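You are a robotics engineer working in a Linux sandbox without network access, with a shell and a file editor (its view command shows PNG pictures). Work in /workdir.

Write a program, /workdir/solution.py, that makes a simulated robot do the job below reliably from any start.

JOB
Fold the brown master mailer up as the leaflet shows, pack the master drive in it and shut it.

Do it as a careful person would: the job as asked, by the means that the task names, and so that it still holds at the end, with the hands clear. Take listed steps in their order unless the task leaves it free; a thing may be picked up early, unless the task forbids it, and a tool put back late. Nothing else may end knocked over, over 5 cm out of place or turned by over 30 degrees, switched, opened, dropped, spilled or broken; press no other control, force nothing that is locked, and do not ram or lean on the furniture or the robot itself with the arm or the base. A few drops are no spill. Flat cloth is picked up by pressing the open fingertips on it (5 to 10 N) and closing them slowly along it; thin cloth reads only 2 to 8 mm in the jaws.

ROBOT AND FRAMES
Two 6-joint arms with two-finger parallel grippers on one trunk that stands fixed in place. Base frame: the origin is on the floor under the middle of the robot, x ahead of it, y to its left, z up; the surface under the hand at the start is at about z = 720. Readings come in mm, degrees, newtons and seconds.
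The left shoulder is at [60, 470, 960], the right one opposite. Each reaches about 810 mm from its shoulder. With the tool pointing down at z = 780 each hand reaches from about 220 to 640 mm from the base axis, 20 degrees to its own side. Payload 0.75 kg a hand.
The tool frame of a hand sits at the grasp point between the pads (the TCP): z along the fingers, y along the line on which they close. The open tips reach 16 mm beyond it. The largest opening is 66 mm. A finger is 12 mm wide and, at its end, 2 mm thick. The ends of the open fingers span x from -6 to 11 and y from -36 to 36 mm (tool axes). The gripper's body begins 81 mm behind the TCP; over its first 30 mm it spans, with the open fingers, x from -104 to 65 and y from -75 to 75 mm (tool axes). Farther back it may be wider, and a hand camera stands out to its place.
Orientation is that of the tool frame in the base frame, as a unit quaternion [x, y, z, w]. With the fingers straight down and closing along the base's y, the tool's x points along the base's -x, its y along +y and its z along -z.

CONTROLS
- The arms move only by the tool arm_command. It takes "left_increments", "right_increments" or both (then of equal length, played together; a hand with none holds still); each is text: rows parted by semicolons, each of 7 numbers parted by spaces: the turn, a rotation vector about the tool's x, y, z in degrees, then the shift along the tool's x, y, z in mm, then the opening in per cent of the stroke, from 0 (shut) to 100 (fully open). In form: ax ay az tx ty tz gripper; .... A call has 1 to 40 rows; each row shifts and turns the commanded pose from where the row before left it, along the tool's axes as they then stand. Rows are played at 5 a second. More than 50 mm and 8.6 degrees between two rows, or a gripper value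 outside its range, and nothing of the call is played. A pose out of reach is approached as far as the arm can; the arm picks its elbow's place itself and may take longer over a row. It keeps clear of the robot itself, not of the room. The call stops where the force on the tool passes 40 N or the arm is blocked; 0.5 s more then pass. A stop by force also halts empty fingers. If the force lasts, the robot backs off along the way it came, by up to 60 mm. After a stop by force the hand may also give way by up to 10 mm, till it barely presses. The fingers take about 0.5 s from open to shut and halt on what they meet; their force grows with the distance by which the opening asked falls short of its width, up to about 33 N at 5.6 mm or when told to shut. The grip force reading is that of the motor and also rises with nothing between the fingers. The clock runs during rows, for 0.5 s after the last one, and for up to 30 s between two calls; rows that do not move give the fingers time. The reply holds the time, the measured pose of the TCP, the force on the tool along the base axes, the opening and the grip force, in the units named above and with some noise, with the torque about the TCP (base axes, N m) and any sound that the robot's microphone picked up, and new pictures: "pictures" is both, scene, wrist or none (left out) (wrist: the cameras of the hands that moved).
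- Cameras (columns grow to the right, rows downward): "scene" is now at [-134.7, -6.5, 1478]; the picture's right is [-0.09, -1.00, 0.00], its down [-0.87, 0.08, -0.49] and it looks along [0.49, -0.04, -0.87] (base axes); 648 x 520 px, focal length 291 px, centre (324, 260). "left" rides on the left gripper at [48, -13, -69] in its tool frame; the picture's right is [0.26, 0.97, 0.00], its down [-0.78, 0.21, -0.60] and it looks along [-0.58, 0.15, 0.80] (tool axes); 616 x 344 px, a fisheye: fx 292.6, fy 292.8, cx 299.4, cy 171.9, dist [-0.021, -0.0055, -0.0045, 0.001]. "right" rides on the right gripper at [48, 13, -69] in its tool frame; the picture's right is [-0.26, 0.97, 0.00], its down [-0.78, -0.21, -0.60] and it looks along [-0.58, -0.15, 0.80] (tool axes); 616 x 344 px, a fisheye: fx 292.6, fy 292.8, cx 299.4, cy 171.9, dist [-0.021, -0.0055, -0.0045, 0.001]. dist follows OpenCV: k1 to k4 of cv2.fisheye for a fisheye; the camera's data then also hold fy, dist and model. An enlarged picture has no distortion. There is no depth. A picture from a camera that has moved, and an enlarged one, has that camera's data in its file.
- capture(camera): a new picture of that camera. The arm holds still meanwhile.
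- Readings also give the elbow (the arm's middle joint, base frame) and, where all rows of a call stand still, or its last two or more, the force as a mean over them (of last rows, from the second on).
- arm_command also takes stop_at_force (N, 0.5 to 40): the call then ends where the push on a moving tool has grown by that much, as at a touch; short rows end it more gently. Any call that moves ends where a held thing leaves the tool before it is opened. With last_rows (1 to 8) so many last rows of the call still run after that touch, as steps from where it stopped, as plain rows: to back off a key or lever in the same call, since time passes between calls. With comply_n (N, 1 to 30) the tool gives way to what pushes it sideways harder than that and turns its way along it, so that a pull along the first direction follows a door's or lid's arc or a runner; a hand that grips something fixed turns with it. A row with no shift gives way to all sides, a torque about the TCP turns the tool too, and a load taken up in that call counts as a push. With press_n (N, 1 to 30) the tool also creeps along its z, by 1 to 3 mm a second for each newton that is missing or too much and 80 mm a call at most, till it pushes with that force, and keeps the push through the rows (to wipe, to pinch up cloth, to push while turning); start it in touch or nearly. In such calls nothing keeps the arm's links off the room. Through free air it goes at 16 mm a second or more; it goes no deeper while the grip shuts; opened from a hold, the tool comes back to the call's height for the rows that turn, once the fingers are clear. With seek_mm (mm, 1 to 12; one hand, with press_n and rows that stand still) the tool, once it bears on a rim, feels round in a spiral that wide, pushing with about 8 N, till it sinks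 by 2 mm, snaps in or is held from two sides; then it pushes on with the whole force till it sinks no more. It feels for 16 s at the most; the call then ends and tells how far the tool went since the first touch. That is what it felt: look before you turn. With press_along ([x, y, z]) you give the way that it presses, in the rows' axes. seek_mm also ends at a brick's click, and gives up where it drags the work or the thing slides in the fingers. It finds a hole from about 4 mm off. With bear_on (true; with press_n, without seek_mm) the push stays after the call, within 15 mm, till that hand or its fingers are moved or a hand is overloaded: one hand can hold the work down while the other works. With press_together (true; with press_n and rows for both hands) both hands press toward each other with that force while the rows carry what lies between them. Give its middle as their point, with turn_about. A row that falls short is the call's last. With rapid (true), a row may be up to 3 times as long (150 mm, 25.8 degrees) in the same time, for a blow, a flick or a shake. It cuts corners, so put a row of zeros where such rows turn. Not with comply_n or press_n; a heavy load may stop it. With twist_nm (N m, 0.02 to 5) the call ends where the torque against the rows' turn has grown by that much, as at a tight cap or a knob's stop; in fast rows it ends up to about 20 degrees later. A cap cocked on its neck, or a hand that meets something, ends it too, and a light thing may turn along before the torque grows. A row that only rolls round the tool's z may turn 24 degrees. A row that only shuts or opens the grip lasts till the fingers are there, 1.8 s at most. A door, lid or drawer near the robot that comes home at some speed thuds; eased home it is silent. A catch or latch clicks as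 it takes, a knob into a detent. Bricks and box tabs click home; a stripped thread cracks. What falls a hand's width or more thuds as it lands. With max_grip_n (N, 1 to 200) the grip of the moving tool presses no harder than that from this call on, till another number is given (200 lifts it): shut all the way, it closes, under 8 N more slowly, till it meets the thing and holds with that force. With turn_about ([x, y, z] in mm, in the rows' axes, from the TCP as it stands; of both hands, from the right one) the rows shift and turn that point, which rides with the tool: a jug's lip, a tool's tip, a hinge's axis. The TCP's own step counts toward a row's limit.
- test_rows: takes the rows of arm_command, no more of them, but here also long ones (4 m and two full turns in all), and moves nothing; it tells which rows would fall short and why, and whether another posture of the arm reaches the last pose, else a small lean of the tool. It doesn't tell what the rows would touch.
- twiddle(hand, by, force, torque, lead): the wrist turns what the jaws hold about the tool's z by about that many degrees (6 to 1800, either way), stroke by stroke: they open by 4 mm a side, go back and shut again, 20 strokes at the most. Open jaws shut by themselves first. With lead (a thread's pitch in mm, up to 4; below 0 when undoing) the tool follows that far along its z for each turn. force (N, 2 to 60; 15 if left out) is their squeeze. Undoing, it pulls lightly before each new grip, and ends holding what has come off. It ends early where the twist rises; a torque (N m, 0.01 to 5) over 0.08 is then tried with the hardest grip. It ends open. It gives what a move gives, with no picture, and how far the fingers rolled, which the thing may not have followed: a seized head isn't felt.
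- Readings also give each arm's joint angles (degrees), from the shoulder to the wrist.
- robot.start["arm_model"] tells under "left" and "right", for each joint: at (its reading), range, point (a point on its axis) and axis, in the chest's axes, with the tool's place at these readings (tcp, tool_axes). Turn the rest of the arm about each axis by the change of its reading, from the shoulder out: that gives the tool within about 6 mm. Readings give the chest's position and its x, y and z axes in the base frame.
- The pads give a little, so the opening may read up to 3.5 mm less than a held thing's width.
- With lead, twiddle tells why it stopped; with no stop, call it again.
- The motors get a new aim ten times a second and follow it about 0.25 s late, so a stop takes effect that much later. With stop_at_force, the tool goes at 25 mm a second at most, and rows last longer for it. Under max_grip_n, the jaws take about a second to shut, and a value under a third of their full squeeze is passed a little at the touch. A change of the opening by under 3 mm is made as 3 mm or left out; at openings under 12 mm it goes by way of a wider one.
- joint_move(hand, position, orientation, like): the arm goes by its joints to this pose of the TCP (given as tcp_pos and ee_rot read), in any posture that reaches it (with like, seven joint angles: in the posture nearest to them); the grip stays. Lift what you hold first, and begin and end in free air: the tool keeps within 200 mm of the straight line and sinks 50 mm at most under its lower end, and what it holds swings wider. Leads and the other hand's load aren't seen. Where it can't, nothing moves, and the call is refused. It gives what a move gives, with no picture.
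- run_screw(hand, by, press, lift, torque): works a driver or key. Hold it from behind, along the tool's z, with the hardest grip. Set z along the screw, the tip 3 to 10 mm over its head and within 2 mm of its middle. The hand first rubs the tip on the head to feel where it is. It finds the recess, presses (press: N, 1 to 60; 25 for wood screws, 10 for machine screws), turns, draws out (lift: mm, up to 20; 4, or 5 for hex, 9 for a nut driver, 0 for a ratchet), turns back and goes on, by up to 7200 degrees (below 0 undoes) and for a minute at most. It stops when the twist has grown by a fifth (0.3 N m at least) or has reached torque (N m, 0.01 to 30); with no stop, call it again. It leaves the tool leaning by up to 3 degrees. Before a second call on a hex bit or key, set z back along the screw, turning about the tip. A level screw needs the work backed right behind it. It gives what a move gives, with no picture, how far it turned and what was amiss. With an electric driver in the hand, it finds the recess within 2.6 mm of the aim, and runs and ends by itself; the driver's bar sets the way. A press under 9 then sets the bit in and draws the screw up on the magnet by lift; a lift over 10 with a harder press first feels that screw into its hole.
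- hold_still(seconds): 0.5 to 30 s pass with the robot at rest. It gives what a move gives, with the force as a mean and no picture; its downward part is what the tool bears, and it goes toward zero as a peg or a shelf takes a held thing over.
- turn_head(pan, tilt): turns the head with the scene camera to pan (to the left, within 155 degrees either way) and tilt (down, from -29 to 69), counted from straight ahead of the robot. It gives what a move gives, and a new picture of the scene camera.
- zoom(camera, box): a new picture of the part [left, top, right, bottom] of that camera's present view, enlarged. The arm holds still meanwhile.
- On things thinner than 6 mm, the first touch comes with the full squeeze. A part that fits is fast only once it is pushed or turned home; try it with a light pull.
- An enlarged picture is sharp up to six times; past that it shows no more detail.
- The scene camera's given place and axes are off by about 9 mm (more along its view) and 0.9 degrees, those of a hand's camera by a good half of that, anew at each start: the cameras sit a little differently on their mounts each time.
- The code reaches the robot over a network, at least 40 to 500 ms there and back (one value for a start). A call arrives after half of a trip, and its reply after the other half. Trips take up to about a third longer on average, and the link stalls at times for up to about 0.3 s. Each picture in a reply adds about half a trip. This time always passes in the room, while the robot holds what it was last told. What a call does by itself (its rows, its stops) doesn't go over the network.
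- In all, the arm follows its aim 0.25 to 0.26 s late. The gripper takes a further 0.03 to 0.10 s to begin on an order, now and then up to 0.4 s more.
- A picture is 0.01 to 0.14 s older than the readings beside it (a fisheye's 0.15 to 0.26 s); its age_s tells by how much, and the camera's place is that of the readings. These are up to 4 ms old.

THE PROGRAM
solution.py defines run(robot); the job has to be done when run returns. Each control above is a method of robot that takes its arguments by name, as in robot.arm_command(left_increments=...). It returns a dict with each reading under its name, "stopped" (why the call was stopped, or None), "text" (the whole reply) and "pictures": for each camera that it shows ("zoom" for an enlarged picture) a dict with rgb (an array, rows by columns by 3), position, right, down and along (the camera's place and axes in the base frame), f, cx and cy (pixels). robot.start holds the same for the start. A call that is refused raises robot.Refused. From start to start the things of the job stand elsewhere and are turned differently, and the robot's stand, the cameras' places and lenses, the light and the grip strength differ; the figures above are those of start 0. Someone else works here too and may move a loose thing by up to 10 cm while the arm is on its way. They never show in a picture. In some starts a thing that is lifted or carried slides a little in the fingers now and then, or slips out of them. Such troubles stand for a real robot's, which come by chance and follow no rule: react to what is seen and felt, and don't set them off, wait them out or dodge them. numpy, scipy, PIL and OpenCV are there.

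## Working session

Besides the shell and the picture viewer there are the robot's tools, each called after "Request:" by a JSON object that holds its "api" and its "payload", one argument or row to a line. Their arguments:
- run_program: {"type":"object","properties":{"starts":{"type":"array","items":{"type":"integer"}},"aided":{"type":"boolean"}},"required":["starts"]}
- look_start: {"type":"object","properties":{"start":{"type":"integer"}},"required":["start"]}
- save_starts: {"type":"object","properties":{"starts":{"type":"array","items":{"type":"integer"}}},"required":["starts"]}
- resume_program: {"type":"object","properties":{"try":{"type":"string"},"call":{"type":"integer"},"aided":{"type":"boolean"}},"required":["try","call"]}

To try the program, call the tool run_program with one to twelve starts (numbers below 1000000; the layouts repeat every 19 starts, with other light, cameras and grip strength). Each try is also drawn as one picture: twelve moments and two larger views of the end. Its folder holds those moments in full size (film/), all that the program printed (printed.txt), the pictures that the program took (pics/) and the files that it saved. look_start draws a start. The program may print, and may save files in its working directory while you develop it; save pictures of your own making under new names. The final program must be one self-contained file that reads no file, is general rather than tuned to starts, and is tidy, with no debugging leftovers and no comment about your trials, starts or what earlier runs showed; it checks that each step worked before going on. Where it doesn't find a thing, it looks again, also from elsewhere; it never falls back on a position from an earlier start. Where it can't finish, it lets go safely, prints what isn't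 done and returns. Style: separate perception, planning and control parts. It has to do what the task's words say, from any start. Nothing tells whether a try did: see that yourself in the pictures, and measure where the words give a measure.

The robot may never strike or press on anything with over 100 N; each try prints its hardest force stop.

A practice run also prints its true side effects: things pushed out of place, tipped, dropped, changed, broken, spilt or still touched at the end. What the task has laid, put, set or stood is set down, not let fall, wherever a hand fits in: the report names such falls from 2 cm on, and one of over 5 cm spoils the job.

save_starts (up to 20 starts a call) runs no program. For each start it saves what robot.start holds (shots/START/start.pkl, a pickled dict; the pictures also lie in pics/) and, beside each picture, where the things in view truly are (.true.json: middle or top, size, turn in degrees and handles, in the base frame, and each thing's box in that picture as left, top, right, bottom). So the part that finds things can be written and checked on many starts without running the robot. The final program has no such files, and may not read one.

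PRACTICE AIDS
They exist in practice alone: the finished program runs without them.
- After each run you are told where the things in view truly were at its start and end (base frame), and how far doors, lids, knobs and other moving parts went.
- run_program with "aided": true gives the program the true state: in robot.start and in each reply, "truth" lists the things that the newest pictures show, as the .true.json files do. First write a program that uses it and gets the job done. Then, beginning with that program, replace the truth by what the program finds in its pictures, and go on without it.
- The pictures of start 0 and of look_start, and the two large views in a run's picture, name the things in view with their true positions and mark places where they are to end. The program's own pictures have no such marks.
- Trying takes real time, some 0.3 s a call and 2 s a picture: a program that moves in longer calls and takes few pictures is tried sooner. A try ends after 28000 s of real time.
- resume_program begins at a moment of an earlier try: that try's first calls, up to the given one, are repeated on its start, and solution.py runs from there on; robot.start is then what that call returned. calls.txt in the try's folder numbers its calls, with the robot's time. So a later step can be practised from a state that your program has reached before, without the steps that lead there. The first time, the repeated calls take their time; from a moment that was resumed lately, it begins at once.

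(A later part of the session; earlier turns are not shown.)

Request:
{"api": "run_program", "payload": {
  "starts": [46,53,56,39,74,59,64,66],
  "aided": true
}}

```text
start 46: the program ran to its end; ended at 646 s after 238 calls; force stops 0; side effects: none; picture: runs/042_start46/film.png
truly, at the start (base frame, mm): brown master mailer middle [368.0, 140.0, 721.0], turned -66.0 degrees; master drive middle [410.0, -192.0, 730.0], turned -6.0 degrees; brown master mailer inside top [371.0, 142.0, 723.0], turned -66.0 degrees; brown master mailer left lid wing middle [480.0, 296.0, 721.0], turned to 0.0 degrees (shut 90.0, open 0.0); brown master mailer left back ear middle [397.0, 274.0, 721.0], turned to 0.0 degrees (shut 90.0, open 0.0); brown master mailer lid middle [518.0, 207.0, 721.0], turned to -0.0 degrees (shut 90.0, open 0.0); brown master mailer tuck flap middle [589.0, 239.0, 721.0], turned to -0.0 degrees (shut 90.0, open 0.0); brown master mailer back wall middle [443.0, 174.0, 721.0], turned to -0.0 degrees (shut 90.0, open 0.0); brown master mailer left wall top middle [309.0, 272.0, 721.0], turned to 0.0 degrees (shut 90.0, open 0.0); brown master mailer left inner wall middle [297.0, 299.0, 721.0], turned to 0.0 degrees (shut 90.0, open 0.0); brown master mailer left outer wall middle [321.0, 245.0, 721.0], turned to -0.0 degrees (shut 90.0, open 0.0); mailer leaflet middle [750.0, 263.0, 853.0], turned -90.0 degrees; brown master mailer right front ear middle [338.0, 7.0, 721.0], turned to -0.0 degrees (shut 90.0, open 0.0); brown master mailer right inner wall middle [438.0, -19.0, 721.0], turned to 0.0 degrees (shut 90.0, open 0.0); brown master mailer right wall top middle [427.0, 8.0, 721.0], turned to 0.0 degrees (shut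 90.0, open 0.0); brown master mailer right lid wing middle [558.0, 120.0, 721.0], turned to 0.0 degrees (shut 90.0, open 0.0)
truly, at the end (base frame, mm): brown master mailer middle [354.0, 44.0, 721.0], turned -81.0 degrees; brown master mailer inside top [358.0, 45.0, 723.0], turned -81.0 degrees; microphone grille middle [270.0, -295.0, 753.0], turned -90.0 degrees; microphone capsule middle [360.0, -295.0, 745.0], turned -90.0 degrees; microphone sleeve middle [450.0, -295.0, 768.0], turned -90.0 degrees; brown master mailer left wall top middle [341.0, 129.0, 775.0], turned to 82.4 degrees (shut 90.0, open 0.0); valve microphone chassis middle [380.0, -435.0, 796.0], turned -90.0 degrees; brown master mailer left outer wall middle [340.0, 132.0, 748.0], turned to 89.5 degrees (shut 90.0, open 0.0); brown master mailer left inner wall middle [341.0, 125.0, 749.0], turned to 96.7 degrees (shut 90.0, open 0.0); brown master mailer left front ear middle [309.0, 123.0, 747.0], turned to 89.5 degrees (shut 90.0, open 0.0); brown master mailer left back ear middle [371.0, 133.0, 746.0], turned to 89.5 degrees (shut 90.0, open 0.0); brown master mailer left lid wing middle [342.0, 117.0, 753.0], turned to 99.9 degrees (shut 90.0, open 0.0); brown master mailer right wall top middle [367.0, -40.0, 775.0], turned to 83.5 degrees (shut 90.0, open 0.0); brown master mailer right front ear middle [335.0, -45.0, 747.0], turned to 89.5 degrees (shut 90.0, open 0.0); brown master mailer right outer wall middle [367.0, -43.0, 748.0], turned to 89.5 degrees (shut 90.0, open 0.0); brown master mailer right inner wall middle [366.0, -36.0, 749.0], turned to 95.7 degrees (shut 90.0, open 0.0)
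truly, parts that move: brown master mailer left lid wing turns from 90 (shut) to 0 (open) degrees: 0 at the start, -33.6 to 172 on the way, 99.9 at the end; brown master mailer left back ear turns from 90 (shut) to 0 (open) degrees: 0 at the start, -44.3 to 162.5 on the way, 89.5 at the end; brown master mailer lid turns from 90 (shut) to 0 (open) degrees: -0 at the start, -75.7 to 91.1 on the way, 91.1 at the end; brown master mailer tuck flap turns from 90 (shut) to 0 (open) degrees: -0 at the start, -0 to 117.1 on the way, 88.4 at the end; brown master mailer back wall turns from 90 (shut) to 0 (open) degrees: -0 at the start, -0.1 to 92.4 on the way, 91.3 at the end; brown master mailer left wall top turns from 90 (shut) to 0 (open) degrees: 0 at the start, 0 to 86 on the way, 82.4 at the end; brown master mailer left inner wall turns from 90 (shut) to 0 (open) degrees: 0 at the start, 0 to 100.8 on the way, 96.7 at the end; brown master mailer left outer wall turns from 90 (shut) to 0 (open) degrees: -0 at the start, -0.1 to 90.5 on the way, 89.5 at the end
The mailer is folded, packed and shut.

start 53: the program ran to its end; ended at 596 s after 238 calls; force stops 0; side effects: none; picture: runs/042_start53/film.png
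truly, at the start (base frame, mm): brown master mailer middle [290.0, 245.0, 721.0], turned -53.0 degrees; master drive middle [440.0, 25.0, 730.0], turned 52.0 degrees; brown master mailer inside top [293.0, 247.0, 723.0], turned -53.0 degrees; brown master mailer right front ear middle [290.0, 108.0, 721.0], turned to -0.0 degrees (shut 90.0, open 0.0); brown master mailer right inner wall middle [394.0, 105.0, 721.0], turned to 0.0 degrees (shut 90.0, open 0.0); brown master mailer right wall top middle [377.0, 129.0, 721.0], turned to 0.0 degrees (shut 90.0, open 0.0); brown master mailer left lid wing middle [365.0, 421.0, 721.0], turned to 0.0 degrees (shut 90.0, open 0.0); brown master mailer right outer wall middle [359.0, 153.0, 721.0], turned to -0.0 degrees (shut 90.0, open 0.0); brown master mailer lid middle [422.0, 343.0, 721.0], turned to -0.0 degrees (shut 90.0, open 0.0); brown master mailer left back ear middle [290.0, 382.0, 721.0], turned to 0.0 degrees (shut 90.0, open 0.0); brown master mailer tuck flap middle [484.0, 389.0, 721.0], turned to -0.0 degrees (shut 90.0, open 0.0); brown master mailer front wall middle [224.0, 195.0, 721.0], turned to 0.0 degrees (shut 90.0, open 0.0); brown master mailer back wall middle [357.0, 294.0, 721.0], turned to -0.0 degrees (shut 90.0, open 0.0); brown master mailer right back ear middle [421.0, 206.0, 721.0], turned to 0.0 degrees (shut 90.0, open 0.0); brown master mailer left outer wall middle [221.0, 337.0, 721.0], turned to -0.0 degrees (shut 90.0, open 0.0); brown master mailer left wall top middle [204.0, 361.0, 721.0], turned to 0.0 degrees (shut 90.0, open 0.0)
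truly, at the end (base frame, mm): brown master mailer middle [360.0, 59.0, 721.0], turned -85.0 degrees; master drive middle [364.0, 53.0, 733.0], turned 95.0 degrees; brown master mailer inside top [364.0, 60.0, 723.0], turned -85.0 degrees; microphone sleeve middle [400.0, -245.0, 768.0], turned -90.0 degrees; microphone grille middle [220.0, -245.0, 753.0], turned -90.0 degrees; microphone capsule middle [310.0, -245.0, 745.0], turned -90.0 degrees; valve microphone chassis middle [330.0, -385.0, 796.0], turned -90.0 degrees; brown master mailer left wall top middle [352.0, 144.0, 775.0], turned to 78.8 degrees (shut 90.0, open 0.0); brown master mailer left outer wall middle [352.0, 147.0, 748.0], turned to 89.6 degrees (shut 90.0, open 0.0); brown master mailer left front ear middle [320.0, 141.0, 747.0], turned to 89.5 degrees (shut 90.0, open 0.0); brown master mailer left inner wall middle [353.0, 140.0, 750.0], turned to 100.3 degrees (shut 90.0, open 0.0); brown master mailer left lid wing middle [354.0, 133.0, 753.0], turned to 98.5 degrees (shut 90.0, open 0.0); brown master mailer left back ear middle [384.0, 147.0, 746.0], turned to 89.5 degrees (shut 90.0, open 0.0); brown master mailer right wall top middle [368.0, -26.0, 775.0], turned to 79.0 degrees (shut 90.0, open 0.0); brown master mailer right front ear middle [336.0, -28.0, 747.0], turned to 89.5 degrees (shut 90.0, open 0.0); brown master mailer right outer wall middle [368.0, -29.0, 748.0], turned to 89.6 degrees (shut 90.0, open 0.0)
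truly, parts that move: brown master mailer right front ear turns from 90 (shut) to 0 (open) degrees: -0 at the start, -15.7 to 172 on the way, 89.5 at the end; brown master mailer right inner wall turns from 90 (shut) to 0 (open) degrees: 0 at the start, -7.5 to 104.8 on the way, 100 at the end; brown master mailer right wall top turns from 90 (shut) to 0 (open) degrees: 0 at the start, -10.4 to 85 on the way, 79 at the end; brown master mailer left lid wing turns from 90 (shut) to 0 (open) degrees: 0 at the start, -34.8 to 172 on the way, 98.5 at the end; brown master mailer right outer wall turns from 90 (shut) to 0 (open) degrees: -0 at the start, -0 to 90.5 on the way, 89.6 at the end; brown master mailer lid turns from 90 (shut) to 0 (open) degrees: -0 at the start, -76.2 to 91.4 on the way, 91.4 at the end; brown master mailer left back ear turns from 90 (shut) to 0 (open) degrees: 0 at the start, -35.9 to 160.3 on the way, 89.5 at the end; brown master mailer tuck flap turns from 90 (shut) to 0 (open) degrees: -0 at the start, -0 to 124.6 on the way, 88.1 at the end
The mailer is folded, packed and shut.

start 56: the program ran to its end; ended at 640 s after 240 calls; force stops 0; side effects: none; picture: runs/042_start56/film.png
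truly, at the start (base frame, mm): brown master mailer middle [339.0, 217.0, 721.0], turned -109.0 degrees; master drive middle [331.0, -109.0, 730.0], turned -55.0 degrees; brown master mailer inside top [343.0, 215.0, 723.0], turned -109.0 degrees; brown master mailer right inner wall middle [284.0, 51.0, 721.0], turned to 0.0 degrees (shut 90.0, open 0.0); brown master mailer right back ear middle [382.0, 87.0, 721.0], turned to 0.0 degrees (shut 90.0, open 0.0); brown master mailer right wall top middle [293.0, 79.0, 721.0], turned to 0.0 degrees (shut 90.0, open 0.0); brown master mailer right outer wall middle [303.0, 107.0, 721.0], turned to -0.0 degrees (shut 90.0, open 0.0); brown master mailer right lid wing middle [466.0, 73.0, 721.0], turned to 0.0 degrees (shut 90.0, open 0.0); brown master mailer right front ear middle [227.0, 139.0, 721.0], turned to -0.0 degrees (shut 90.0, open 0.0); microphone grille middle [270.0, -245.0, 753.0], turned -90.0 degrees; microphone sleeve middle [450.0, -245.0, 768.0], turned -90.0 degrees; microphone capsule middle [360.0, -245.0, 745.0], turned -90.0 degrees; brown master mailer back wall middle [418.0, 190.0, 721.0], turned to -0.0 degrees (shut 90.0, open 0.0); brown master mailer lid middle [495.0, 164.0, 721.0], turned to -0.0 degrees (shut 90.0, open 0.0); brown master mailer left front ear middle [297.0, 346.0, 721.0], turned to -0.0 degrees (shut 90.0, open 0.0); brown master mailer left outer wall middle [376.0, 326.0, 721.0], turned to -0.0 degrees (shut 90.0, open 0.0)
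truly, at the end (base frame, mm): brown master mailer middle [351.0, 54.0, 721.0], turned -86.0 degrees; master drive middle [351.0, 48.0, 733.0], turned -87.0 degrees; brown master mailer inside top [355.0, 54.0, 723.0], turned -86.0 degrees; microphone grille middle [270.0, -245.0, 753.0], turned -90.0 degrees; microphone capsule middle [360.0, -245.0, 745.0], turned -90.0 degrees; microphone sleeve middle [450.0, -245.0, 768.0], turned -90.0 degrees; valve microphone chassis middle [380.0, -385.0, 796.0], turned -90.0 degrees; brown master mailer left wall top middle [345.0, 138.0, 775.0], turned to 78.6 degrees (shut 90.0, open 0.0); brown master mailer left outer wall middle [345.0, 142.0, 748.0], turned to 89.6 degrees (shut 90.0, open 0.0); brown master mailer left front ear middle [313.0, 136.0, 747.0], turned to 89.5 degrees (shut 90.0, open 0.0); brown master mailer left inner wall middle [346.0, 135.0, 750.0], turned to 100.5 degrees (shut 90.0, open 0.0); brown master mailer left lid wing middle [346.0, 127.0, 753.0], turned to 99.1 degrees (shut 90.0, open 0.0); brown master mailer left back ear middle [376.0, 141.0, 746.0], turned to 89.5 degrees (shut 90.0, open 0.0); brown master mailer right wall top middle [357.0, -31.0, 775.0], turned to 79.5 degrees (shut 90.0, open 0.0); brown master mailer right front ear middle [325.0, -34.0, 747.0], turned to 89.5 degrees (shut 90.0, open 0.0); brown master mailer right outer wall middle [357.0, -35.0, 748.0], turned to 89.6 degrees (shut 90.0, open 0.0)
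truly, parts that move: brown master mailer right inner wall turns from 90 (shut) to 0 (open) degrees: 0 at the start, -6.8 to 109.6 on the way, 99.6 at the end; brown master mailer right back ear turns from 90 (shut) to 0 (open) degrees: 0 at the start, -19.4 to 161.2 on the way, 89.5 at the end; brown master mailer right wall top turns from 90 (shut) to 0 (open) degrees: 0 at the start, -9.1 to 85 on the way, 79.5 at the end; brown master mailer right outer wall turns from 90 (shut) to 0 (open) degrees: -0 at the start, -0.1 to 90.5 on the way, 89.6 at the end; brown master mailer right lid wing turns from 90 (shut) to 0 (open) degrees: 0 at the start, 0 to 172 on the way, 102.2 at the end; brown master mailer right front ear turns from 90 (shut) to 0 (open) degrees: -0 at the start, -24.3 to 172 on the way, 89.5 at the end; brown master mailer back wall turns from 90 (shut) to 0 (open) degrees: -0 at the start, -0.1 to 151.4 on the way, 91.3 at the end; brown master mailer lid turns from 90 (shut) to 0 (open) degrees: -0 at the start, -76.1 to 91.1 on the way, 91.1 at the end
The mailer is folded, packed and shut.

start 39: the program ran to its end; ended at 666 s after 244 calls; force stops 0; side effects: none; picture: runs/042_start39/film.png
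truly, at the start (base frame, mm): brown master mailer middle [373.0, 126.0, 721.0], turned -123.0 degrees; master drive middle [246.0, -168.0, 730.0], turned 122.0 degrees; brown master mailer inside top [376.0, 124.0, 723.0], turned -123.0 degrees; brown master mailer left inner wall middle [467.0, 273.0, 721.0], turned to 0.0 degrees (shut 90.0, open 0.0); brown master mailer left wall top middle [451.0, 248.0, 721.0], turned to 0.0 degrees (shut 90.0, open 0.0); brown master mailer left outer wall middle [435.0, 223.0, 721.0], turned to -0.0 degrees (shut 90.0, open 0.0); brown master mailer left front ear middle [364.0, 263.0, 721.0], turned to -0.0 degrees (shut 90.0, open 0.0); brown master mailer right back ear middle [382.0, -10.0, 721.0], turned to 0.0 degrees (shut 90.0, open 0.0); brown master mailer right inner wall middle [279.0, -20.0, 721.0], turned to 0.0 degrees (shut 90.0, open 0.0); brown master mailer right wall top middle [295.0, 5.0, 721.0], turned to 0.0 degrees (shut 90.0, open 0.0); brown master mailer right outer wall middle [311.0, 30.0, 721.0], turned to -0.0 degrees (shut 90.0, open 0.0); brown master mailer right lid wing middle [460.0, -44.0, 721.0], turned to 0.0 degrees (shut 90.0, open 0.0); brown master mailer left back ear middle [501.0, 174.0, 721.0], turned to 0.0 degrees (shut 90.0, open 0.0); brown master mailer back wall middle [443.0, 81.0, 721.0], turned to -0.0 degrees (shut 90.0, open 0.0); brown master mailer right front ear middle [245.0, 78.0, 721.0], turned to -0.0 degrees (shut 90.0, open 0.0); brown master mailer lid middle [511.0, 37.0, 721.0], turned to -0.0 degrees (shut 90.0, open 0.0)
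truly, at the end (base frame, mm): brown master mailer middle [350.0, 53.0, 721.0], turned -87.0 degrees; brown master mailer inside top [354.0, 53.0, 723.0], turned -87.0 degrees; microphone grille middle [270.0, -345.0, 753.0], turned -90.0 degrees; microphone capsule middle [360.0, -345.0, 745.0], turned -90.0 degrees; microphone sleeve middle [450.0, -345.0, 768.0], turned -90.0 degrees; brown master mailer left wall top middle [346.0, 138.0, 775.0], turned to 78.6 degrees (shut 90.0, open 0.0); brown master mailer left outer wall middle [346.0, 141.0, 748.0], turned to 89.6 degrees (shut 90.0, open 0.0); brown master mailer left front ear middle [314.0, 136.0, 747.0], turned to 89.5 degrees (shut 90.0, open 0.0); brown master mailer left inner wall middle [346.0, 134.0, 750.0], turned to 100.5 degrees (shut 90.0, open 0.0); brown master mailer left lid wing middle [347.0, 125.0, 753.0], turned to 102.2 degrees (shut 90.0, open 0.0); brown master mailer left back ear middle [377.0, 139.0, 746.0], turned to 89.5 degrees (shut 90.0, open 0.0); brown master mailer right wall top middle [354.0, -33.0, 775.0], turned to 85.0 degrees (shut 90.0, open 0.0); brown master mailer right front ear middle [322.0, -34.0, 747.0], turned to 89.5 degrees (shut 90.0, open 0.0); valve microphone chassis middle [380.0, -485.0, 796.0], turned -90.0 degrees; brown master mailer right outer wall middle [354.0, -36.0, 748.0], turned to 89.5 degrees (shut 90.0, open 0.0); brown master mailer right inner wall middle [354.0, -29.0, 749.0], turned to 94.2 degrees (shut 90.0, open 0.0)
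truly, parts that move: brown master mailer left inner wall turns from 90 (shut) to 0 (open) degrees: 0 at the start, 0 to 108.3 on the way, 100.5 at the end; brown master mailer left wall top turns from 90 (shut) to 0 (open) degrees: 0 at the start, 0 to 87.1 on the way, 78.6 at the end; brown master mailer left outer wall turns from 90 (shut) to 0 (open) degrees: -0 at the start, -0 to 90.5 on the way, 89.6 at the end; brown master mailer left front ear turns from 90 (shut) to 0 (open) degrees: -0 at the start, -20 to 158.8 on the way, 89.5 at the end; brown master mailer right back ear turns from 90 (shut) to 0 (open) degrees: 0 at the start, -19.2 to 155.8 on the way, 89.5 at the end; brown master mailer right inner wall turns from 90 (shut) to 0 (open) degrees: 0 at the start, -3.1 to 96.3 on the way, 94.2 at the end; brown master mailer right wall top turns from 90 (shut) to 0 (open) degrees: 0 at the start, -4.2 to 87.1 on the way, 85 at the end; brown master mailer right outer wall turns from 90 (shut) to 0 (open) degrees: -0 at the start, -0.1 to 90.5 on the way, 89.5 at the end
The mailer is folded, packed and shut.

start 74: the program ran to its end; ended at 838 s after 328 calls; force stops 1, the hardest at 42 N; side effects: none; picture: runs/042_start74/film.png
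truly, at the start (base frame, mm): brown master mailer middle [249.0, 205.0, 721.0], turned -124.0 degrees; master drive middle [384.0, -76.0, 730.0], turned -141.0 degrees; brown master mailer inside top [252.0, 203.0, 723.0], turned -124.0 degrees; brown master mailer right back ear middle [256.0, 69.0, 721.0], turned to 0.0 degrees (shut 90.0, open 0.0); brown master mailer right lid wing middle [333.0, 33.0, 721.0], turned to 0.0 degrees (shut 90.0, open 0.0); brown master mailer right outer wall middle [185.0, 109.0, 721.0], turned to -0.0 degrees (shut 90.0, open 0.0); brown master mailer right wall top middle [168.0, 85.0, 721.0], turned to 0.0 degrees (shut 90.0, open 0.0); brown master mailer lid middle [386.0, 114.0, 721.0], turned to -0.0 degrees (shut 90.0, open 0.0); brown master mailer back wall middle [318.0, 159.0, 721.0], turned to -0.0 degrees (shut 90.0, open 0.0); brown master mailer right inner wall middle [152.0, 60.0, 721.0], turned to 0.0 degrees (shut 90.0, open 0.0); brown master mailer tuck flap middle [450.0, 71.0, 721.0], turned to -0.0 degrees (shut 90.0, open 0.0); brown master mailer left lid wing middle [440.0, 193.0, 721.0], turned to 0.0 degrees (shut 90.0, open 0.0); brown master mailer left inner wall middle [345.0, 350.0, 721.0], turned to 0.0 degrees (shut 90.0, open 0.0); brown master mailer left back ear middle [378.0, 251.0, 721.0], turned to 0.0 degrees (shut 90.0, open 0.0); brown master mailer front wall middle [180.0, 251.0, 721.0], turned to 0.0 degrees (shut 90.0, open 0.0); brown master mailer left wall top middle [329.0, 326.0, 721.0], turned to 0.0 degrees (shut 90.0, open 0.0)
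truly, at the end (base frame, mm): brown master mailer middle [345.0, 38.0, 721.0], turned -89.0 degrees; master drive middle [344.0, 39.0, 733.0], turned -90.0 degrees; brown master mailer inside top [349.0, 38.0, 723.0], turned -89.0 degrees; microphone sleeve middle [400.0, -295.0, 768.0], turned -90.0 degrees; microphone grille middle [220.0, -295.0, 753.0], turned -90.0 degrees; microphone capsule middle [310.0, -295.0, 745.0], turned -90.0 degrees; valve microphone chassis middle [330.0, -435.0, 796.0], turned -90.0 degrees; brown master mailer left wall top middle [343.0, 123.0, 775.0], turned to 78.4 degrees (shut 90.0, open 0.0); brown master mailer right wall top middle [346.0, -47.0, 775.0], turned to 80.8 degrees (shut 90.0, open 0.0); brown master mailer left outer wall middle [343.0, 126.0, 748.0], turned to 89.6 degrees (shut 90.0, open 0.0); brown master mailer left front ear middle [311.0, 122.0, 747.0], turned to 89.5 degrees (shut 90.0, open 0.0); brown master mailer left inner wall middle [343.0, 119.0, 750.0], turned to 100.7 degrees (shut 90.0, open 0.0); brown master mailer left lid wing middle [343.0, 111.0, 753.0], turned to 102.1 degrees (shut 90.0, open 0.0); brown master mailer left back ear middle [374.0, 123.0, 746.0], turned to 89.5 degrees (shut 90.0, open 0.0); brown master mailer right outer wall middle [346.0, -51.0, 748.0], turned to 89.5 degrees (shut 90.0, open 0.0); brown master mailer right front ear middle [314.0, -48.0, 747.0], turned to 89.5 degrees (shut 90.0, open 0.0)
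truly, parts that move: brown master mailer right back ear turns from 90 (shut) to 0 (open) degrees: 0 at the start, -33.6 to 156.9 on the way, 89.5 at the end; brown master mailer right lid wing turns from 90 (shut) to 0 (open) degrees: 0 at the start, -1.6 to 172 on the way, 101 at the end; brown master mailer right outer wall turns from 90 (shut) to 0 (open) degrees: -0 at the start, -0.1 to 90.5 on the way, 89.5 at the end; brown master mailer right wall top turns from 90 (shut) to 0 (open) degrees: 0 at the start, -9.3 to 81.2 on the way, 80.8 at the end; brown master mailer lid turns from 90 (shut) to 0 (open) degrees: -0 at the start, -76 to 91.1 on the way, 91.1 at the end; brown master mailer back wall turns from 90 (shut) to 0 (open) degrees: -0 at the start, -0.1 to 149.3 on the way, 91.3 at the end; brown master mailer right inner wall turns from 90 (shut) to 0 (open) degrees: 0 at the start, -6.9 to 99.2 on the way, 98.4 at the end; brown master mailer tuck flap turns from 90 (shut) to 0 (open) degrees: -0 at the start, -0 to 117.1 on the way, 88.4 at the end
raising the back wall: a move was stopped (stopped in row 4 (right hand): the force on the tool passed its limit at 42 N (the readings are from after the stop); the commanded pose is now the measured one)
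folding the right wing: a move was stopped (stopped in row 12 (right hand): the held thing left the tool; the commanded pose is now the measured one)
packing the drive: the fingers missed the drive
The mailer is folded, packed and shut.

start 59: the program ran to its end; ended at 626 s after 261 calls; force stops 0; side effects: none; picture: runs/042_start59/film.png
truly, at the start (base frame, mm): brown master mailer middle [319.0, 124.0, 721.0], turned -61.0 degrees; master drive middle [306.0, -241.0, 730.0], turned 24.0 degrees; brown master mailer inside top [322.0, 126.0, 723.0], turned -61.0 degrees; brown master mailer back wall middle [392.0, 164.0, 721.0], turned to -0.0 degrees (shut 90.0, open 0.0); brown master mailer left outer wall middle [264.0, 225.0, 721.0], turned to -0.0 degrees (shut 90.0, open 0.0); brown master mailer front wall middle [246.0, 85.0, 721.0], turned to 0.0 degrees (shut 90.0, open 0.0); brown master mailer left back ear middle [338.0, 260.0, 721.0], turned to 0.0 degrees (shut 90.0, open 0.0); brown master mailer left wall top middle [249.0, 251.0, 721.0], turned to 0.0 degrees (shut 90.0, open 0.0); brown master mailer right outer wall middle [374.0, 23.0, 721.0], turned to -0.0 degrees (shut 90.0, open 0.0); brown master mailer left front ear middle [195.0, 181.0, 721.0], turned to -0.0 degrees (shut 90.0, open 0.0); brown master mailer right back ear middle [443.0, 67.0, 721.0], turned to 0.0 degrees (shut 90.0, open 0.0); brown master mailer right front ear middle [300.0, -11.0, 721.0], turned to -0.0 degrees (shut 90.0, open 0.0); brown master mailer right inner wall middle [402.0, -29.0, 721.0], turned to 0.0 degrees (shut 90.0, open 0.0); brown master mailer lid middle [463.0, 203.0, 721.0], turned to -0.0 degrees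 (shut 90.0, open 0.0); brown master mailer right wall top middle [388.0, -3.0, 721.0], turned to 0.0 degrees (shut 90.0, open 0.0); brown master mailer left inner wall middle [235.0, 277.0, 721.0], turned to 0.0 degrees (shut 90.0, open 0.0)
truly, at the end (base frame, mm): brown master mailer middle [360.0, 42.0, 721.0], turned -87.0 degrees; master drive middle [365.0, 36.0, 733.0], turned 93.0 degrees; brown master mailer inside top [364.0, 42.0, 723.0], turned -87.0 degrees; microphone sleeve middle [400.0, -395.0, 768.0], turned -90.0 degrees; microphone grille middle [220.0, -395.0, 753.0], turned -90.0 degrees; microphone capsule middle [310.0, -395.0, 745.0], turned -90.0 degrees; brown master mailer left wall top middle [355.0, 127.0, 775.0], turned to 79.0 degrees (shut 90.0, open 0.0); brown master mailer left outer wall middle [355.0, 130.0, 748.0], turned to 89.6 degrees (shut 90.0, open 0.0); brown master mailer left front ear middle [323.0, 125.0, 747.0], turned to 89.5 degrees (shut 90.0, open 0.0); brown master mailer left inner wall middle [356.0, 123.0, 750.0], turned to 100.1 degrees (shut 90.0, open 0.0); brown master mailer left lid wing middle [356.0, 116.0, 753.0], turned to 98.4 degrees (shut 90.0, open 0.0); brown master mailer left back ear middle [387.0, 128.0, 746.0], turned to 89.5 degrees (shut 90.0, open 0.0); brown master mailer right wall top middle [365.0, -44.0, 775.0], turned to 79.2 degrees (shut 90.0, open 0.0); brown master mailer right front ear middle [333.0, -45.0, 747.0], turned to 89.5 degrees (shut 90.0, open 0.0); brown master mailer right outer wall middle [365.0, -47.0, 748.0], turned to 89.6 degrees (shut 90.0, open 0.0); brown master mailer right inner wall middle [365.0, -40.0, 750.0], turned to 99.9 degrees (shut 90.0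, open 0.0)
truly, parts that move: brown master mailer back wall turns from 90 (shut) to 0 (open) degrees: -0 at the start, -0.1 to 92.4 on the way, 91.3 at the end; brown master mailer left outer wall turns from 90 (shut) to 0 (open) degrees: -0 at the start, -0.1 to 90.5 on the way, 89.6 at the end; brown master mailer front wall turns from 90 (shut) to 0 (open) degrees: 0 at the start, -0.1 to 146.2 on the way, 89.1 at the end; brown master mailer left back ear turns from 90 (shut) to 0 (open) degrees: 0 at the start, -39.1 to 163.1 on the way, 89.5 at the end; brown master mailer left wall top turns from 90 (shut) to 0 (open) degrees: 0 at the start, 0 to 80.5 on the way, 79 at the end; brown master mailer right outer wall turns from 90 (shut) to 0 (open) degrees: -0 at the start, -0 to 90.5 on the way, 89.6 at the end; brown master mailer left front ear turns from 90 (shut) to 0 (open) degrees: -0 at the start, -22.5 to 156.9 on the way, 89.5 at the end; brown master mailer right back ear turns from 90 (shut) to 0 (open) degrees: 0 at the start, -18.3 to 164.9 on the way, 89.5 at the end
laying the blank out: the drive has moved
The mailer is folded, packed and shut.

start 64: the program ran to its end; ended at 674 s after 255 calls; force stops 0; side effects: none; picture: runs/042_start64/film.png
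truly, at the start (base frame, mm): brown master mailer middle [345.0, 90.0, 721.0], turned -125.0 degrees; master drive middle [491.0, -219.0, 730.0], turned -123.0 degrees; brown master mailer inside top [348.0, 88.0, 723.0], turned -125.0 degrees; brown master mailer right lid wing middle [426.0, -84.0, 721.0], turned to 0.0 degrees (shut 90.0, open 0.0); brown master mailer right back ear middle [349.0, -47.0, 721.0], turned to 0.0 degrees (shut 90.0, open 0.0); brown master mailer right inner wall middle [245.0, -53.0, 721.0], turned to 0.0 degrees (shut 90.0, open 0.0); brown master mailer right wall top middle [262.0, -29.0, 721.0], turned to 0.0 degrees (shut 90.0, open 0.0); brown master mailer lid middle [480.0, -4.0, 721.0], turned to -0.0 degrees (shut 90.0, open 0.0); brown master mailer right outer wall middle [279.0, -4.0, 721.0], turned to -0.0 degrees (shut 90.0, open 0.0); brown master mailer tuck flap middle [543.0, -49.0, 721.0], turned to -0.0 degrees (shut 90.0, open 0.0); brown master mailer back wall middle [413.0, 42.0, 721.0], turned to -0.0 degrees (shut 90.0, open 0.0); microphone sleeve middle [450.0, -395.0, 768.0], turned -90.0 degrees; microphone capsule middle [360.0, -395.0, 745.0], turned -90.0 degrees; microphone grille middle [270.0, -395.0, 753.0], turned -90.0 degrees; brown master mailer front wall middle [277.0, 137.0, 721.0], turned to 0.0 degrees (shut 90.0, open 0.0); brown master mailer left front ear middle [341.0, 227.0, 721.0], turned to -0.0 degrees (shut 90.0, open 0.0)
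truly, at the end (base frame, mm): brown master mailer middle [337.0, 60.0, 721.0], turned -87.0 degrees; master drive middle [333.0, 56.0, 733.0], turned -86.0 degrees; brown master mailer inside top [341.0, 60.0, 723.0], turned -87.0 degrees; microphone grille middle [270.0, -395.0, 753.0], turned -90.0 degrees; brown master mailer left wall top middle [333.0, 145.0, 775.0], turned to 78.7 degrees (shut 90.0, open 0.0); microphone capsule middle [360.0, -395.0, 745.0], turned -90.0 degrees; microphone sleeve middle [450.0, -395.0, 768.0], turned -90.0 degrees; brown master mailer left outer wall middle [333.0, 148.0, 748.0], turned to 89.6 degrees (shut 90.0, open 0.0); brown master mailer left inner wall middle [333.0, 141.0, 750.0], turned to 100.3 degrees (shut 90.0, open 0.0); brown master mailer left front ear middle [301.0, 143.0, 747.0], turned to 89.5 degrees (shut 90.0, open 0.0); brown master mailer left lid wing middle [334.0, 132.0, 753.0], turned to 102.3 degrees (shut 90.0, open 0.0); brown master mailer left back ear middle [364.0, 146.0, 746.0], turned to 89.5 degrees (shut 90.0, open 0.0); brown master mailer right wall top middle [341.0, -26.0, 775.0], turned to 80.6 degrees (shut 90.0, open 0.0); brown master mailer right outer wall middle [341.0, -29.0, 748.0], turned to 89.5 degrees (shut 90.0, open 0.0); brown master mailer right front ear middle [309.0, -27.0, 747.0], turned to 89.5 degrees (shut 90.0, open 0.0); brown master mailer right inner wall middle [341.0, -22.0, 750.0], turned to 98.5 degrees (shut 90.0, open 0.0)
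truly, parts that move: brown master mailer right lid wing turns from 90 (shut) to 0 (open) degrees: 0 at the start, -0.6 to 172 on the way, 98.9 at the end; brown master mailer right back ear turns from 90 (shut) to 0 (open) degrees: 0 at the start, -21.2 to 153.5 on the way, 89.5 at the end; brown master mailer right inner wall turns from 90 (shut) to 0 (open) degrees: 0 at the start, -4.5 to 99.8 on the way, 98.5 at the end; brown master mailer right wall top turns from 90 (shut) to 0 (open) degrees: 0 at the start, -6.1 to 94.1 on the way, 80.6 at the end; brown master mailer lid turns from 90 (shut) to 0 (open) degrees: -0 at the start, -74.4 to 91.5 on the way, 91.5 at the end; brown master mailer right outer wall turns from 90 (shut) to 0 (open) degrees: -0 at the start, -0.1 to 90.5 on the way, 89.5 at the end; brown master mailer tuck flap turns from 90 (shut) to 0 (open) degrees: -0 at the start, -1.6 to 115.4 on the way, 88 at the end; brown master mailer back wall turns from 90 (shut) to 0 (open) degrees: -0 at the start, -0.1 to 152.5 on the way, 90.9 at the end
folding the right ears in: the back ear does not stay in
The mailer is folded, packed and shut.

start 66: the program ran to its end; ended at 590 s after 246 calls; force stops 0; side effects: none; picture: runs/042_start66/film.png
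truly, at the start (base frame, mm): brown master mailer middle [283.0, 114.0, 721.0], turned -130.0 degrees; master drive middle [472.0, -147.0, 730.0], turned -13.0 degrees; brown master mailer inside top [286.0, 111.0, 723.0], turned -130.0 degrees; brown master mailer left inner wall middle [394.0, 248.0, 721.0], turned to 0.0 degrees (shut 90.0, open 0.0); brown master mailer left wall top middle [376.0, 225.0, 721.0], turned to 0.0 degrees (shut 90.0, open 0.0); brown master mailer right lid wing middle [349.0, -66.0, 721.0], turned to 0.0 degrees (shut 90.0, open 0.0); brown master mailer left outer wall middle [357.0, 202.0, 721.0], turned to -0.0 degrees (shut 90.0, open 0.0); brown master mailer tuck flap middle [470.0, -41.0, 721.0], turned to -0.0 degrees (shut 90.0, open 0.0); brown master mailer left back ear middle [416.0, 146.0, 721.0], turned to 0.0 degrees (shut 90.0, open 0.0); brown master mailer left front ear middle [290.0, 250.0, 721.0], turned to -0.0 degrees (shut 90.0, open 0.0); brown master mailer lid middle [410.0, 9.0, 721.0], turned to -0.0 degrees (shut 90.0, open 0.0); microphone sleeve middle [400.0, -345.0, 768.0], turned -90.0 degrees; brown master mailer right back ear middle [276.0, -23.0, 721.0], turned to 0.0 degrees (shut 90.0, open 0.0); mailer leaflet middle [682.0, 162.0, 853.0], turned -91.0 degrees; brown master mailer left lid wing middle [472.0, 82.0, 721.0], turned to 0.0 degrees (shut 90.0, open 0.0); brown master mailer back wall middle [347.0, 61.0, 721.0], turned to -0.0 degrees (shut 90.0, open 0.0)
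truly, at the end (base frame, mm): brown master mailer middle [347.0, 51.0, 721.0], turned -89.0 degrees; master drive middle [345.0, 50.0, 733.0], turned -89.0 degrees; brown master mailer inside top [351.0, 51.0, 723.0], turned -89.0 degrees; microphone sleeve middle [400.0, -345.0, 768.0], turned -90.0 degrees; microphone grille middle [220.0, -345.0, 753.0], turned -90.0 degrees; microphone capsule middle [310.0, -345.0, 745.0], turned -90.0 degrees; brown master mailer left wall top middle [345.0, 136.0, 775.0], turned to 78.5 degrees (shut 90.0, open 0.0); brown master mailer left outer wall middle [345.0, 139.0, 748.0], turned to 89.6 degrees (shut 90.0, open 0.0); brown master mailer left front ear middle [313.0, 135.0, 747.0], turned to 89.5 degrees (shut 90.0, open 0.0); brown master mailer left inner wall middle [345.0, 132.0, 750.0], turned to 100.5 degrees (shut 90.0, open 0.0); brown master mailer right wall top middle [349.0, -35.0, 775.0], turned to 81.6 degrees (shut 90.0, open 0.0); brown master mailer left lid wing middle [345.0, 124.0, 753.0], turned to 102.0 degrees (shut 90.0, open 0.0); brown master mailer left back ear middle [376.0, 136.0, 746.0], turned to 89.5 degrees (shut 90.0, open 0.0); valve microphone chassis middle [330.0, -485.0, 796.0], turned -90.0 degrees; brown master mailer right outer wall middle [349.0, -38.0, 748.0], turned to 89.5 degrees (shut 90.0, open 0.0); brown master mailer right front ear middle [317.0, -35.0, 747.0], turned to 89.5 degrees (shut 90.0, open 0.0)
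truly, parts that move: brown master mailer left inner wall turns from 90 (shut) to 0 (open) degrees: 0 at the start, 0 to 111.3 on the way, 100.5 at the end; brown master mailer left wall top turns from 90 (shut) to 0 (open) degrees: 0 at the start, 0 to 93.2 on the way, 78.5 at the end; brown master mailer right lid wing turns from 90 (shut) to 0 (open) degrees: 0 at the start, -0.6 to 172 on the way, 102 at the end; brown master mailer left outer wall turns from 90 (shut) to 0 (open) degrees: -0 at the start, -0.1 to 90.5 on the way, 89.6 at the end; brown master mailer tuck flap turns from 90 (shut) to 0 (open) degrees: -0 at the start, -0 to 116.9 on the way, 88.4 at the end; brown master mailer left back ear turns from 90 (shut) to 0 (open) degrees: 0 at the start, -41.7 to 159.9 on the way, 89.5 at the end; brown master mailer left front ear turns from 90 (shut) to 0 (open) degrees: -0 at the start, -21.4 to 156.4 on the way, 89.5 at the end; brown master mailer lid turns from 90 (shut) to 0 (open) degrees: -0 at the start, -74.4 to 91.2 on the way, 91.2 at the end
The mailer is folded, packed and shut.
```

```bash
cd /workdir; rm -rf /tmp/src_v3; cp -r src /tmp/src_v3; ls runs/042_start46/film | tail -4; grep -B7 -A3 "^##" runs/042_start74/out.txt | cut -c1-170 | grep -v "draw_back\|rise"; grep -B5 "^##" runs/042_start64/out.txt | cut -c1-170|head -7; grep -h "even" runs/042*/out.txt; grep -h -A3 crease_back runs/042*/out.txt | grep unhold | cut -c1-60
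```

```text
08_334s.png
09_420s.png
10_550s.png
11_646s.png
87 177 slide (377 125 -91 t1) B=47 |l -90 110 70 e 0 -2 -1 F 1 4 -2 o2 |r 68 -13 23 e 2 1 -1 F -3 3 -1 o0 
   see 88 sh 0.82 d(-0.2 3.7 0.4) B 51/47
89 182 hold |r 108 -80 19 e 1 2 -3 F 3 -2 3 o0 
90 185 hold (378 126 -91 t1) |r 109 -81 2 e 2 1 -1 F -9 4 -36 o0 
91 192 crease_back (378 127 -91) B=143 lid=23 lbe=-11 lw=-34 |l -91 -9 46 e -7 9 7 F 7 4 -18 o2 
92 201 hold B=149 lid=17 lbe=-32 
93 202 crease_back B=148 lid=12 lbe=-30 lw=-36 |l -90 -9 47 e -3 -69 -40 F 2 -1 -2 o2 stopped in row 4 (right hand): the force on the tool passed its limit at 42 N (the r
## raising the back wall: a move was stopped (stopped in row 4 (right hand): the force on the tool passed its limit at 42 N (the readings are from after the stop); the co
94 203 join lbe=-28 
--
231 576 wing |r 154 67 177 e 0 0 1 F -1 3 -0 o63 
232 580 wing (354 49 -90) rw=-0 |r 97 66 123 e -1 1 1 F -3 2 -0 o2 
233 588 wing (353 50 -91 t1) rw=107 |r 70 48 125 e 1 3 1 F -6 3 0 o2 
234 594 wing (353 49 -91) rw=58 |r 157 71 177 e -2 0 1 F -3 3 0 o56 
   see 235 sh 1.00 d(-1.7 4.0 0.2) rw 56/58
236 596 wing (353 49 -90) |r 119 64 125 e -1 0 3 F -2 3 0 o56 
237 600 wing (360 53 -88 t2) lid=0 rw=157 |r 62 61 123 e 5 6 -0 F -1 0 1 o11 stopped in row 12 (right hand): the held thing left the tool; the commanded pose is now the m
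## folding the right wing: a move was stopped (stopped in row 12 (right hand): the held thing left the tool; the commanded pose is now the measured one)
238 601 join (359 53 -88 t2) 
--
   see 281 sh 1.00 d(0.3 4.0 0.4) 
   drive None ([489.0, -124.0, 730.0], 89.0, 0)
   drive 495.3 -125.3 90 ([489.0, -124.0, 730.0], 89.0, 0)
285 713 carry_drive |r 169 147 120 e 1 2 -0 F -4 3 -1 o64 
286 714 carry_drive |r 167 142 53 e 0 -2 -2 F 1 0 -1 o64 
   drive 495.7 -125.3 90 ([489.0, -124.0, 730.0], 89.0, 0)
288 732 carry_drive |r 164 150 18 e -3 6 8 F -2 4 -14 o43 
## packing the drive: the fingers missed the drive
--
323 823 hold (345 38 -89) 
324 825 shut |r -2 -1 65 e 1 1 1 F 2 -2 2 o66 
325 829 shut |l -172 82 114 e -1 1 1 F -2 -3 2 o0 |r 169 -9 146 e 2 -2 -2 F 3 -2 1 o66 
326 833 withdraw |l -282 -30 240 e 0 0 0 F -1 -3 -1 o66 |r 298 -41 239 e 1 -1 -1 F 2 -2 0 o66 
327 837 hold 
   see 328 sh 0.99 d(1.3 4.1 0.4) lid 84/91 tuck 90/88 lw 92/102 rw 92/101
   even True [0.19, 0.06]
## The mailer is folded, packed and shut.
   edge rfe 99.0 91.5
138 330 ears (379 89 -90) B=64 rbe=-14 |r 123 93 40 e 0 8 10 F -3 1 -10 o0 
139 335 ears B=68 |r 68 51 28 e 8 12 -2 F -2 2 -2 o0 
140 338 ears |r 169 -3 83 e -1 1 -2 F 3 -2 3 o0 
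   see 141 sh 0.95 d(8.4 -0.3 0.5) B 68/68 rbe -13/-14
## folding the right ears in: the back ear does not stay in
--
   even True [0.11, 0.13]
   even True [0.27, 0.09]
   even True [0.17, 0.08]
   even True [0.16, 0.09]
   even True [0.34, 0.06]
   even True [0.11, 0.14]
   even True [0.11, 0.14]
   even True [0.19, 0.06]
100 232 unhold (382 107 -91) B=89 |r 109 -84 22 e 1 0 -1 F 2
94 213 unhold (376 133 -91) B=90 lid=-7 |r 105 -78 18 e 2 -1
94 199 unhold (381 140 -90 t1) B=90 lid=-6 |r 111 -85 20 e 1
94 216 unhold (376 140 -92 t1) B=93 lid=-9 |r 111 -80 22 e 1
118 224 unhold (387 98 -90) B=90 lid=-5 |r 98 -89 22 e 0 0 -
94 208 unhold (383 85 -91 t1) B=91 |r 112 -87 22 e 1 -1 -2 F
102 201 unhold (380 110 -91 t1) B=91 lid=-7 |r 113 -82 22 e 
135 297 unhold (368 126 -90) B=80 lid=3 rbe=-16 |r 109 -66 2
```

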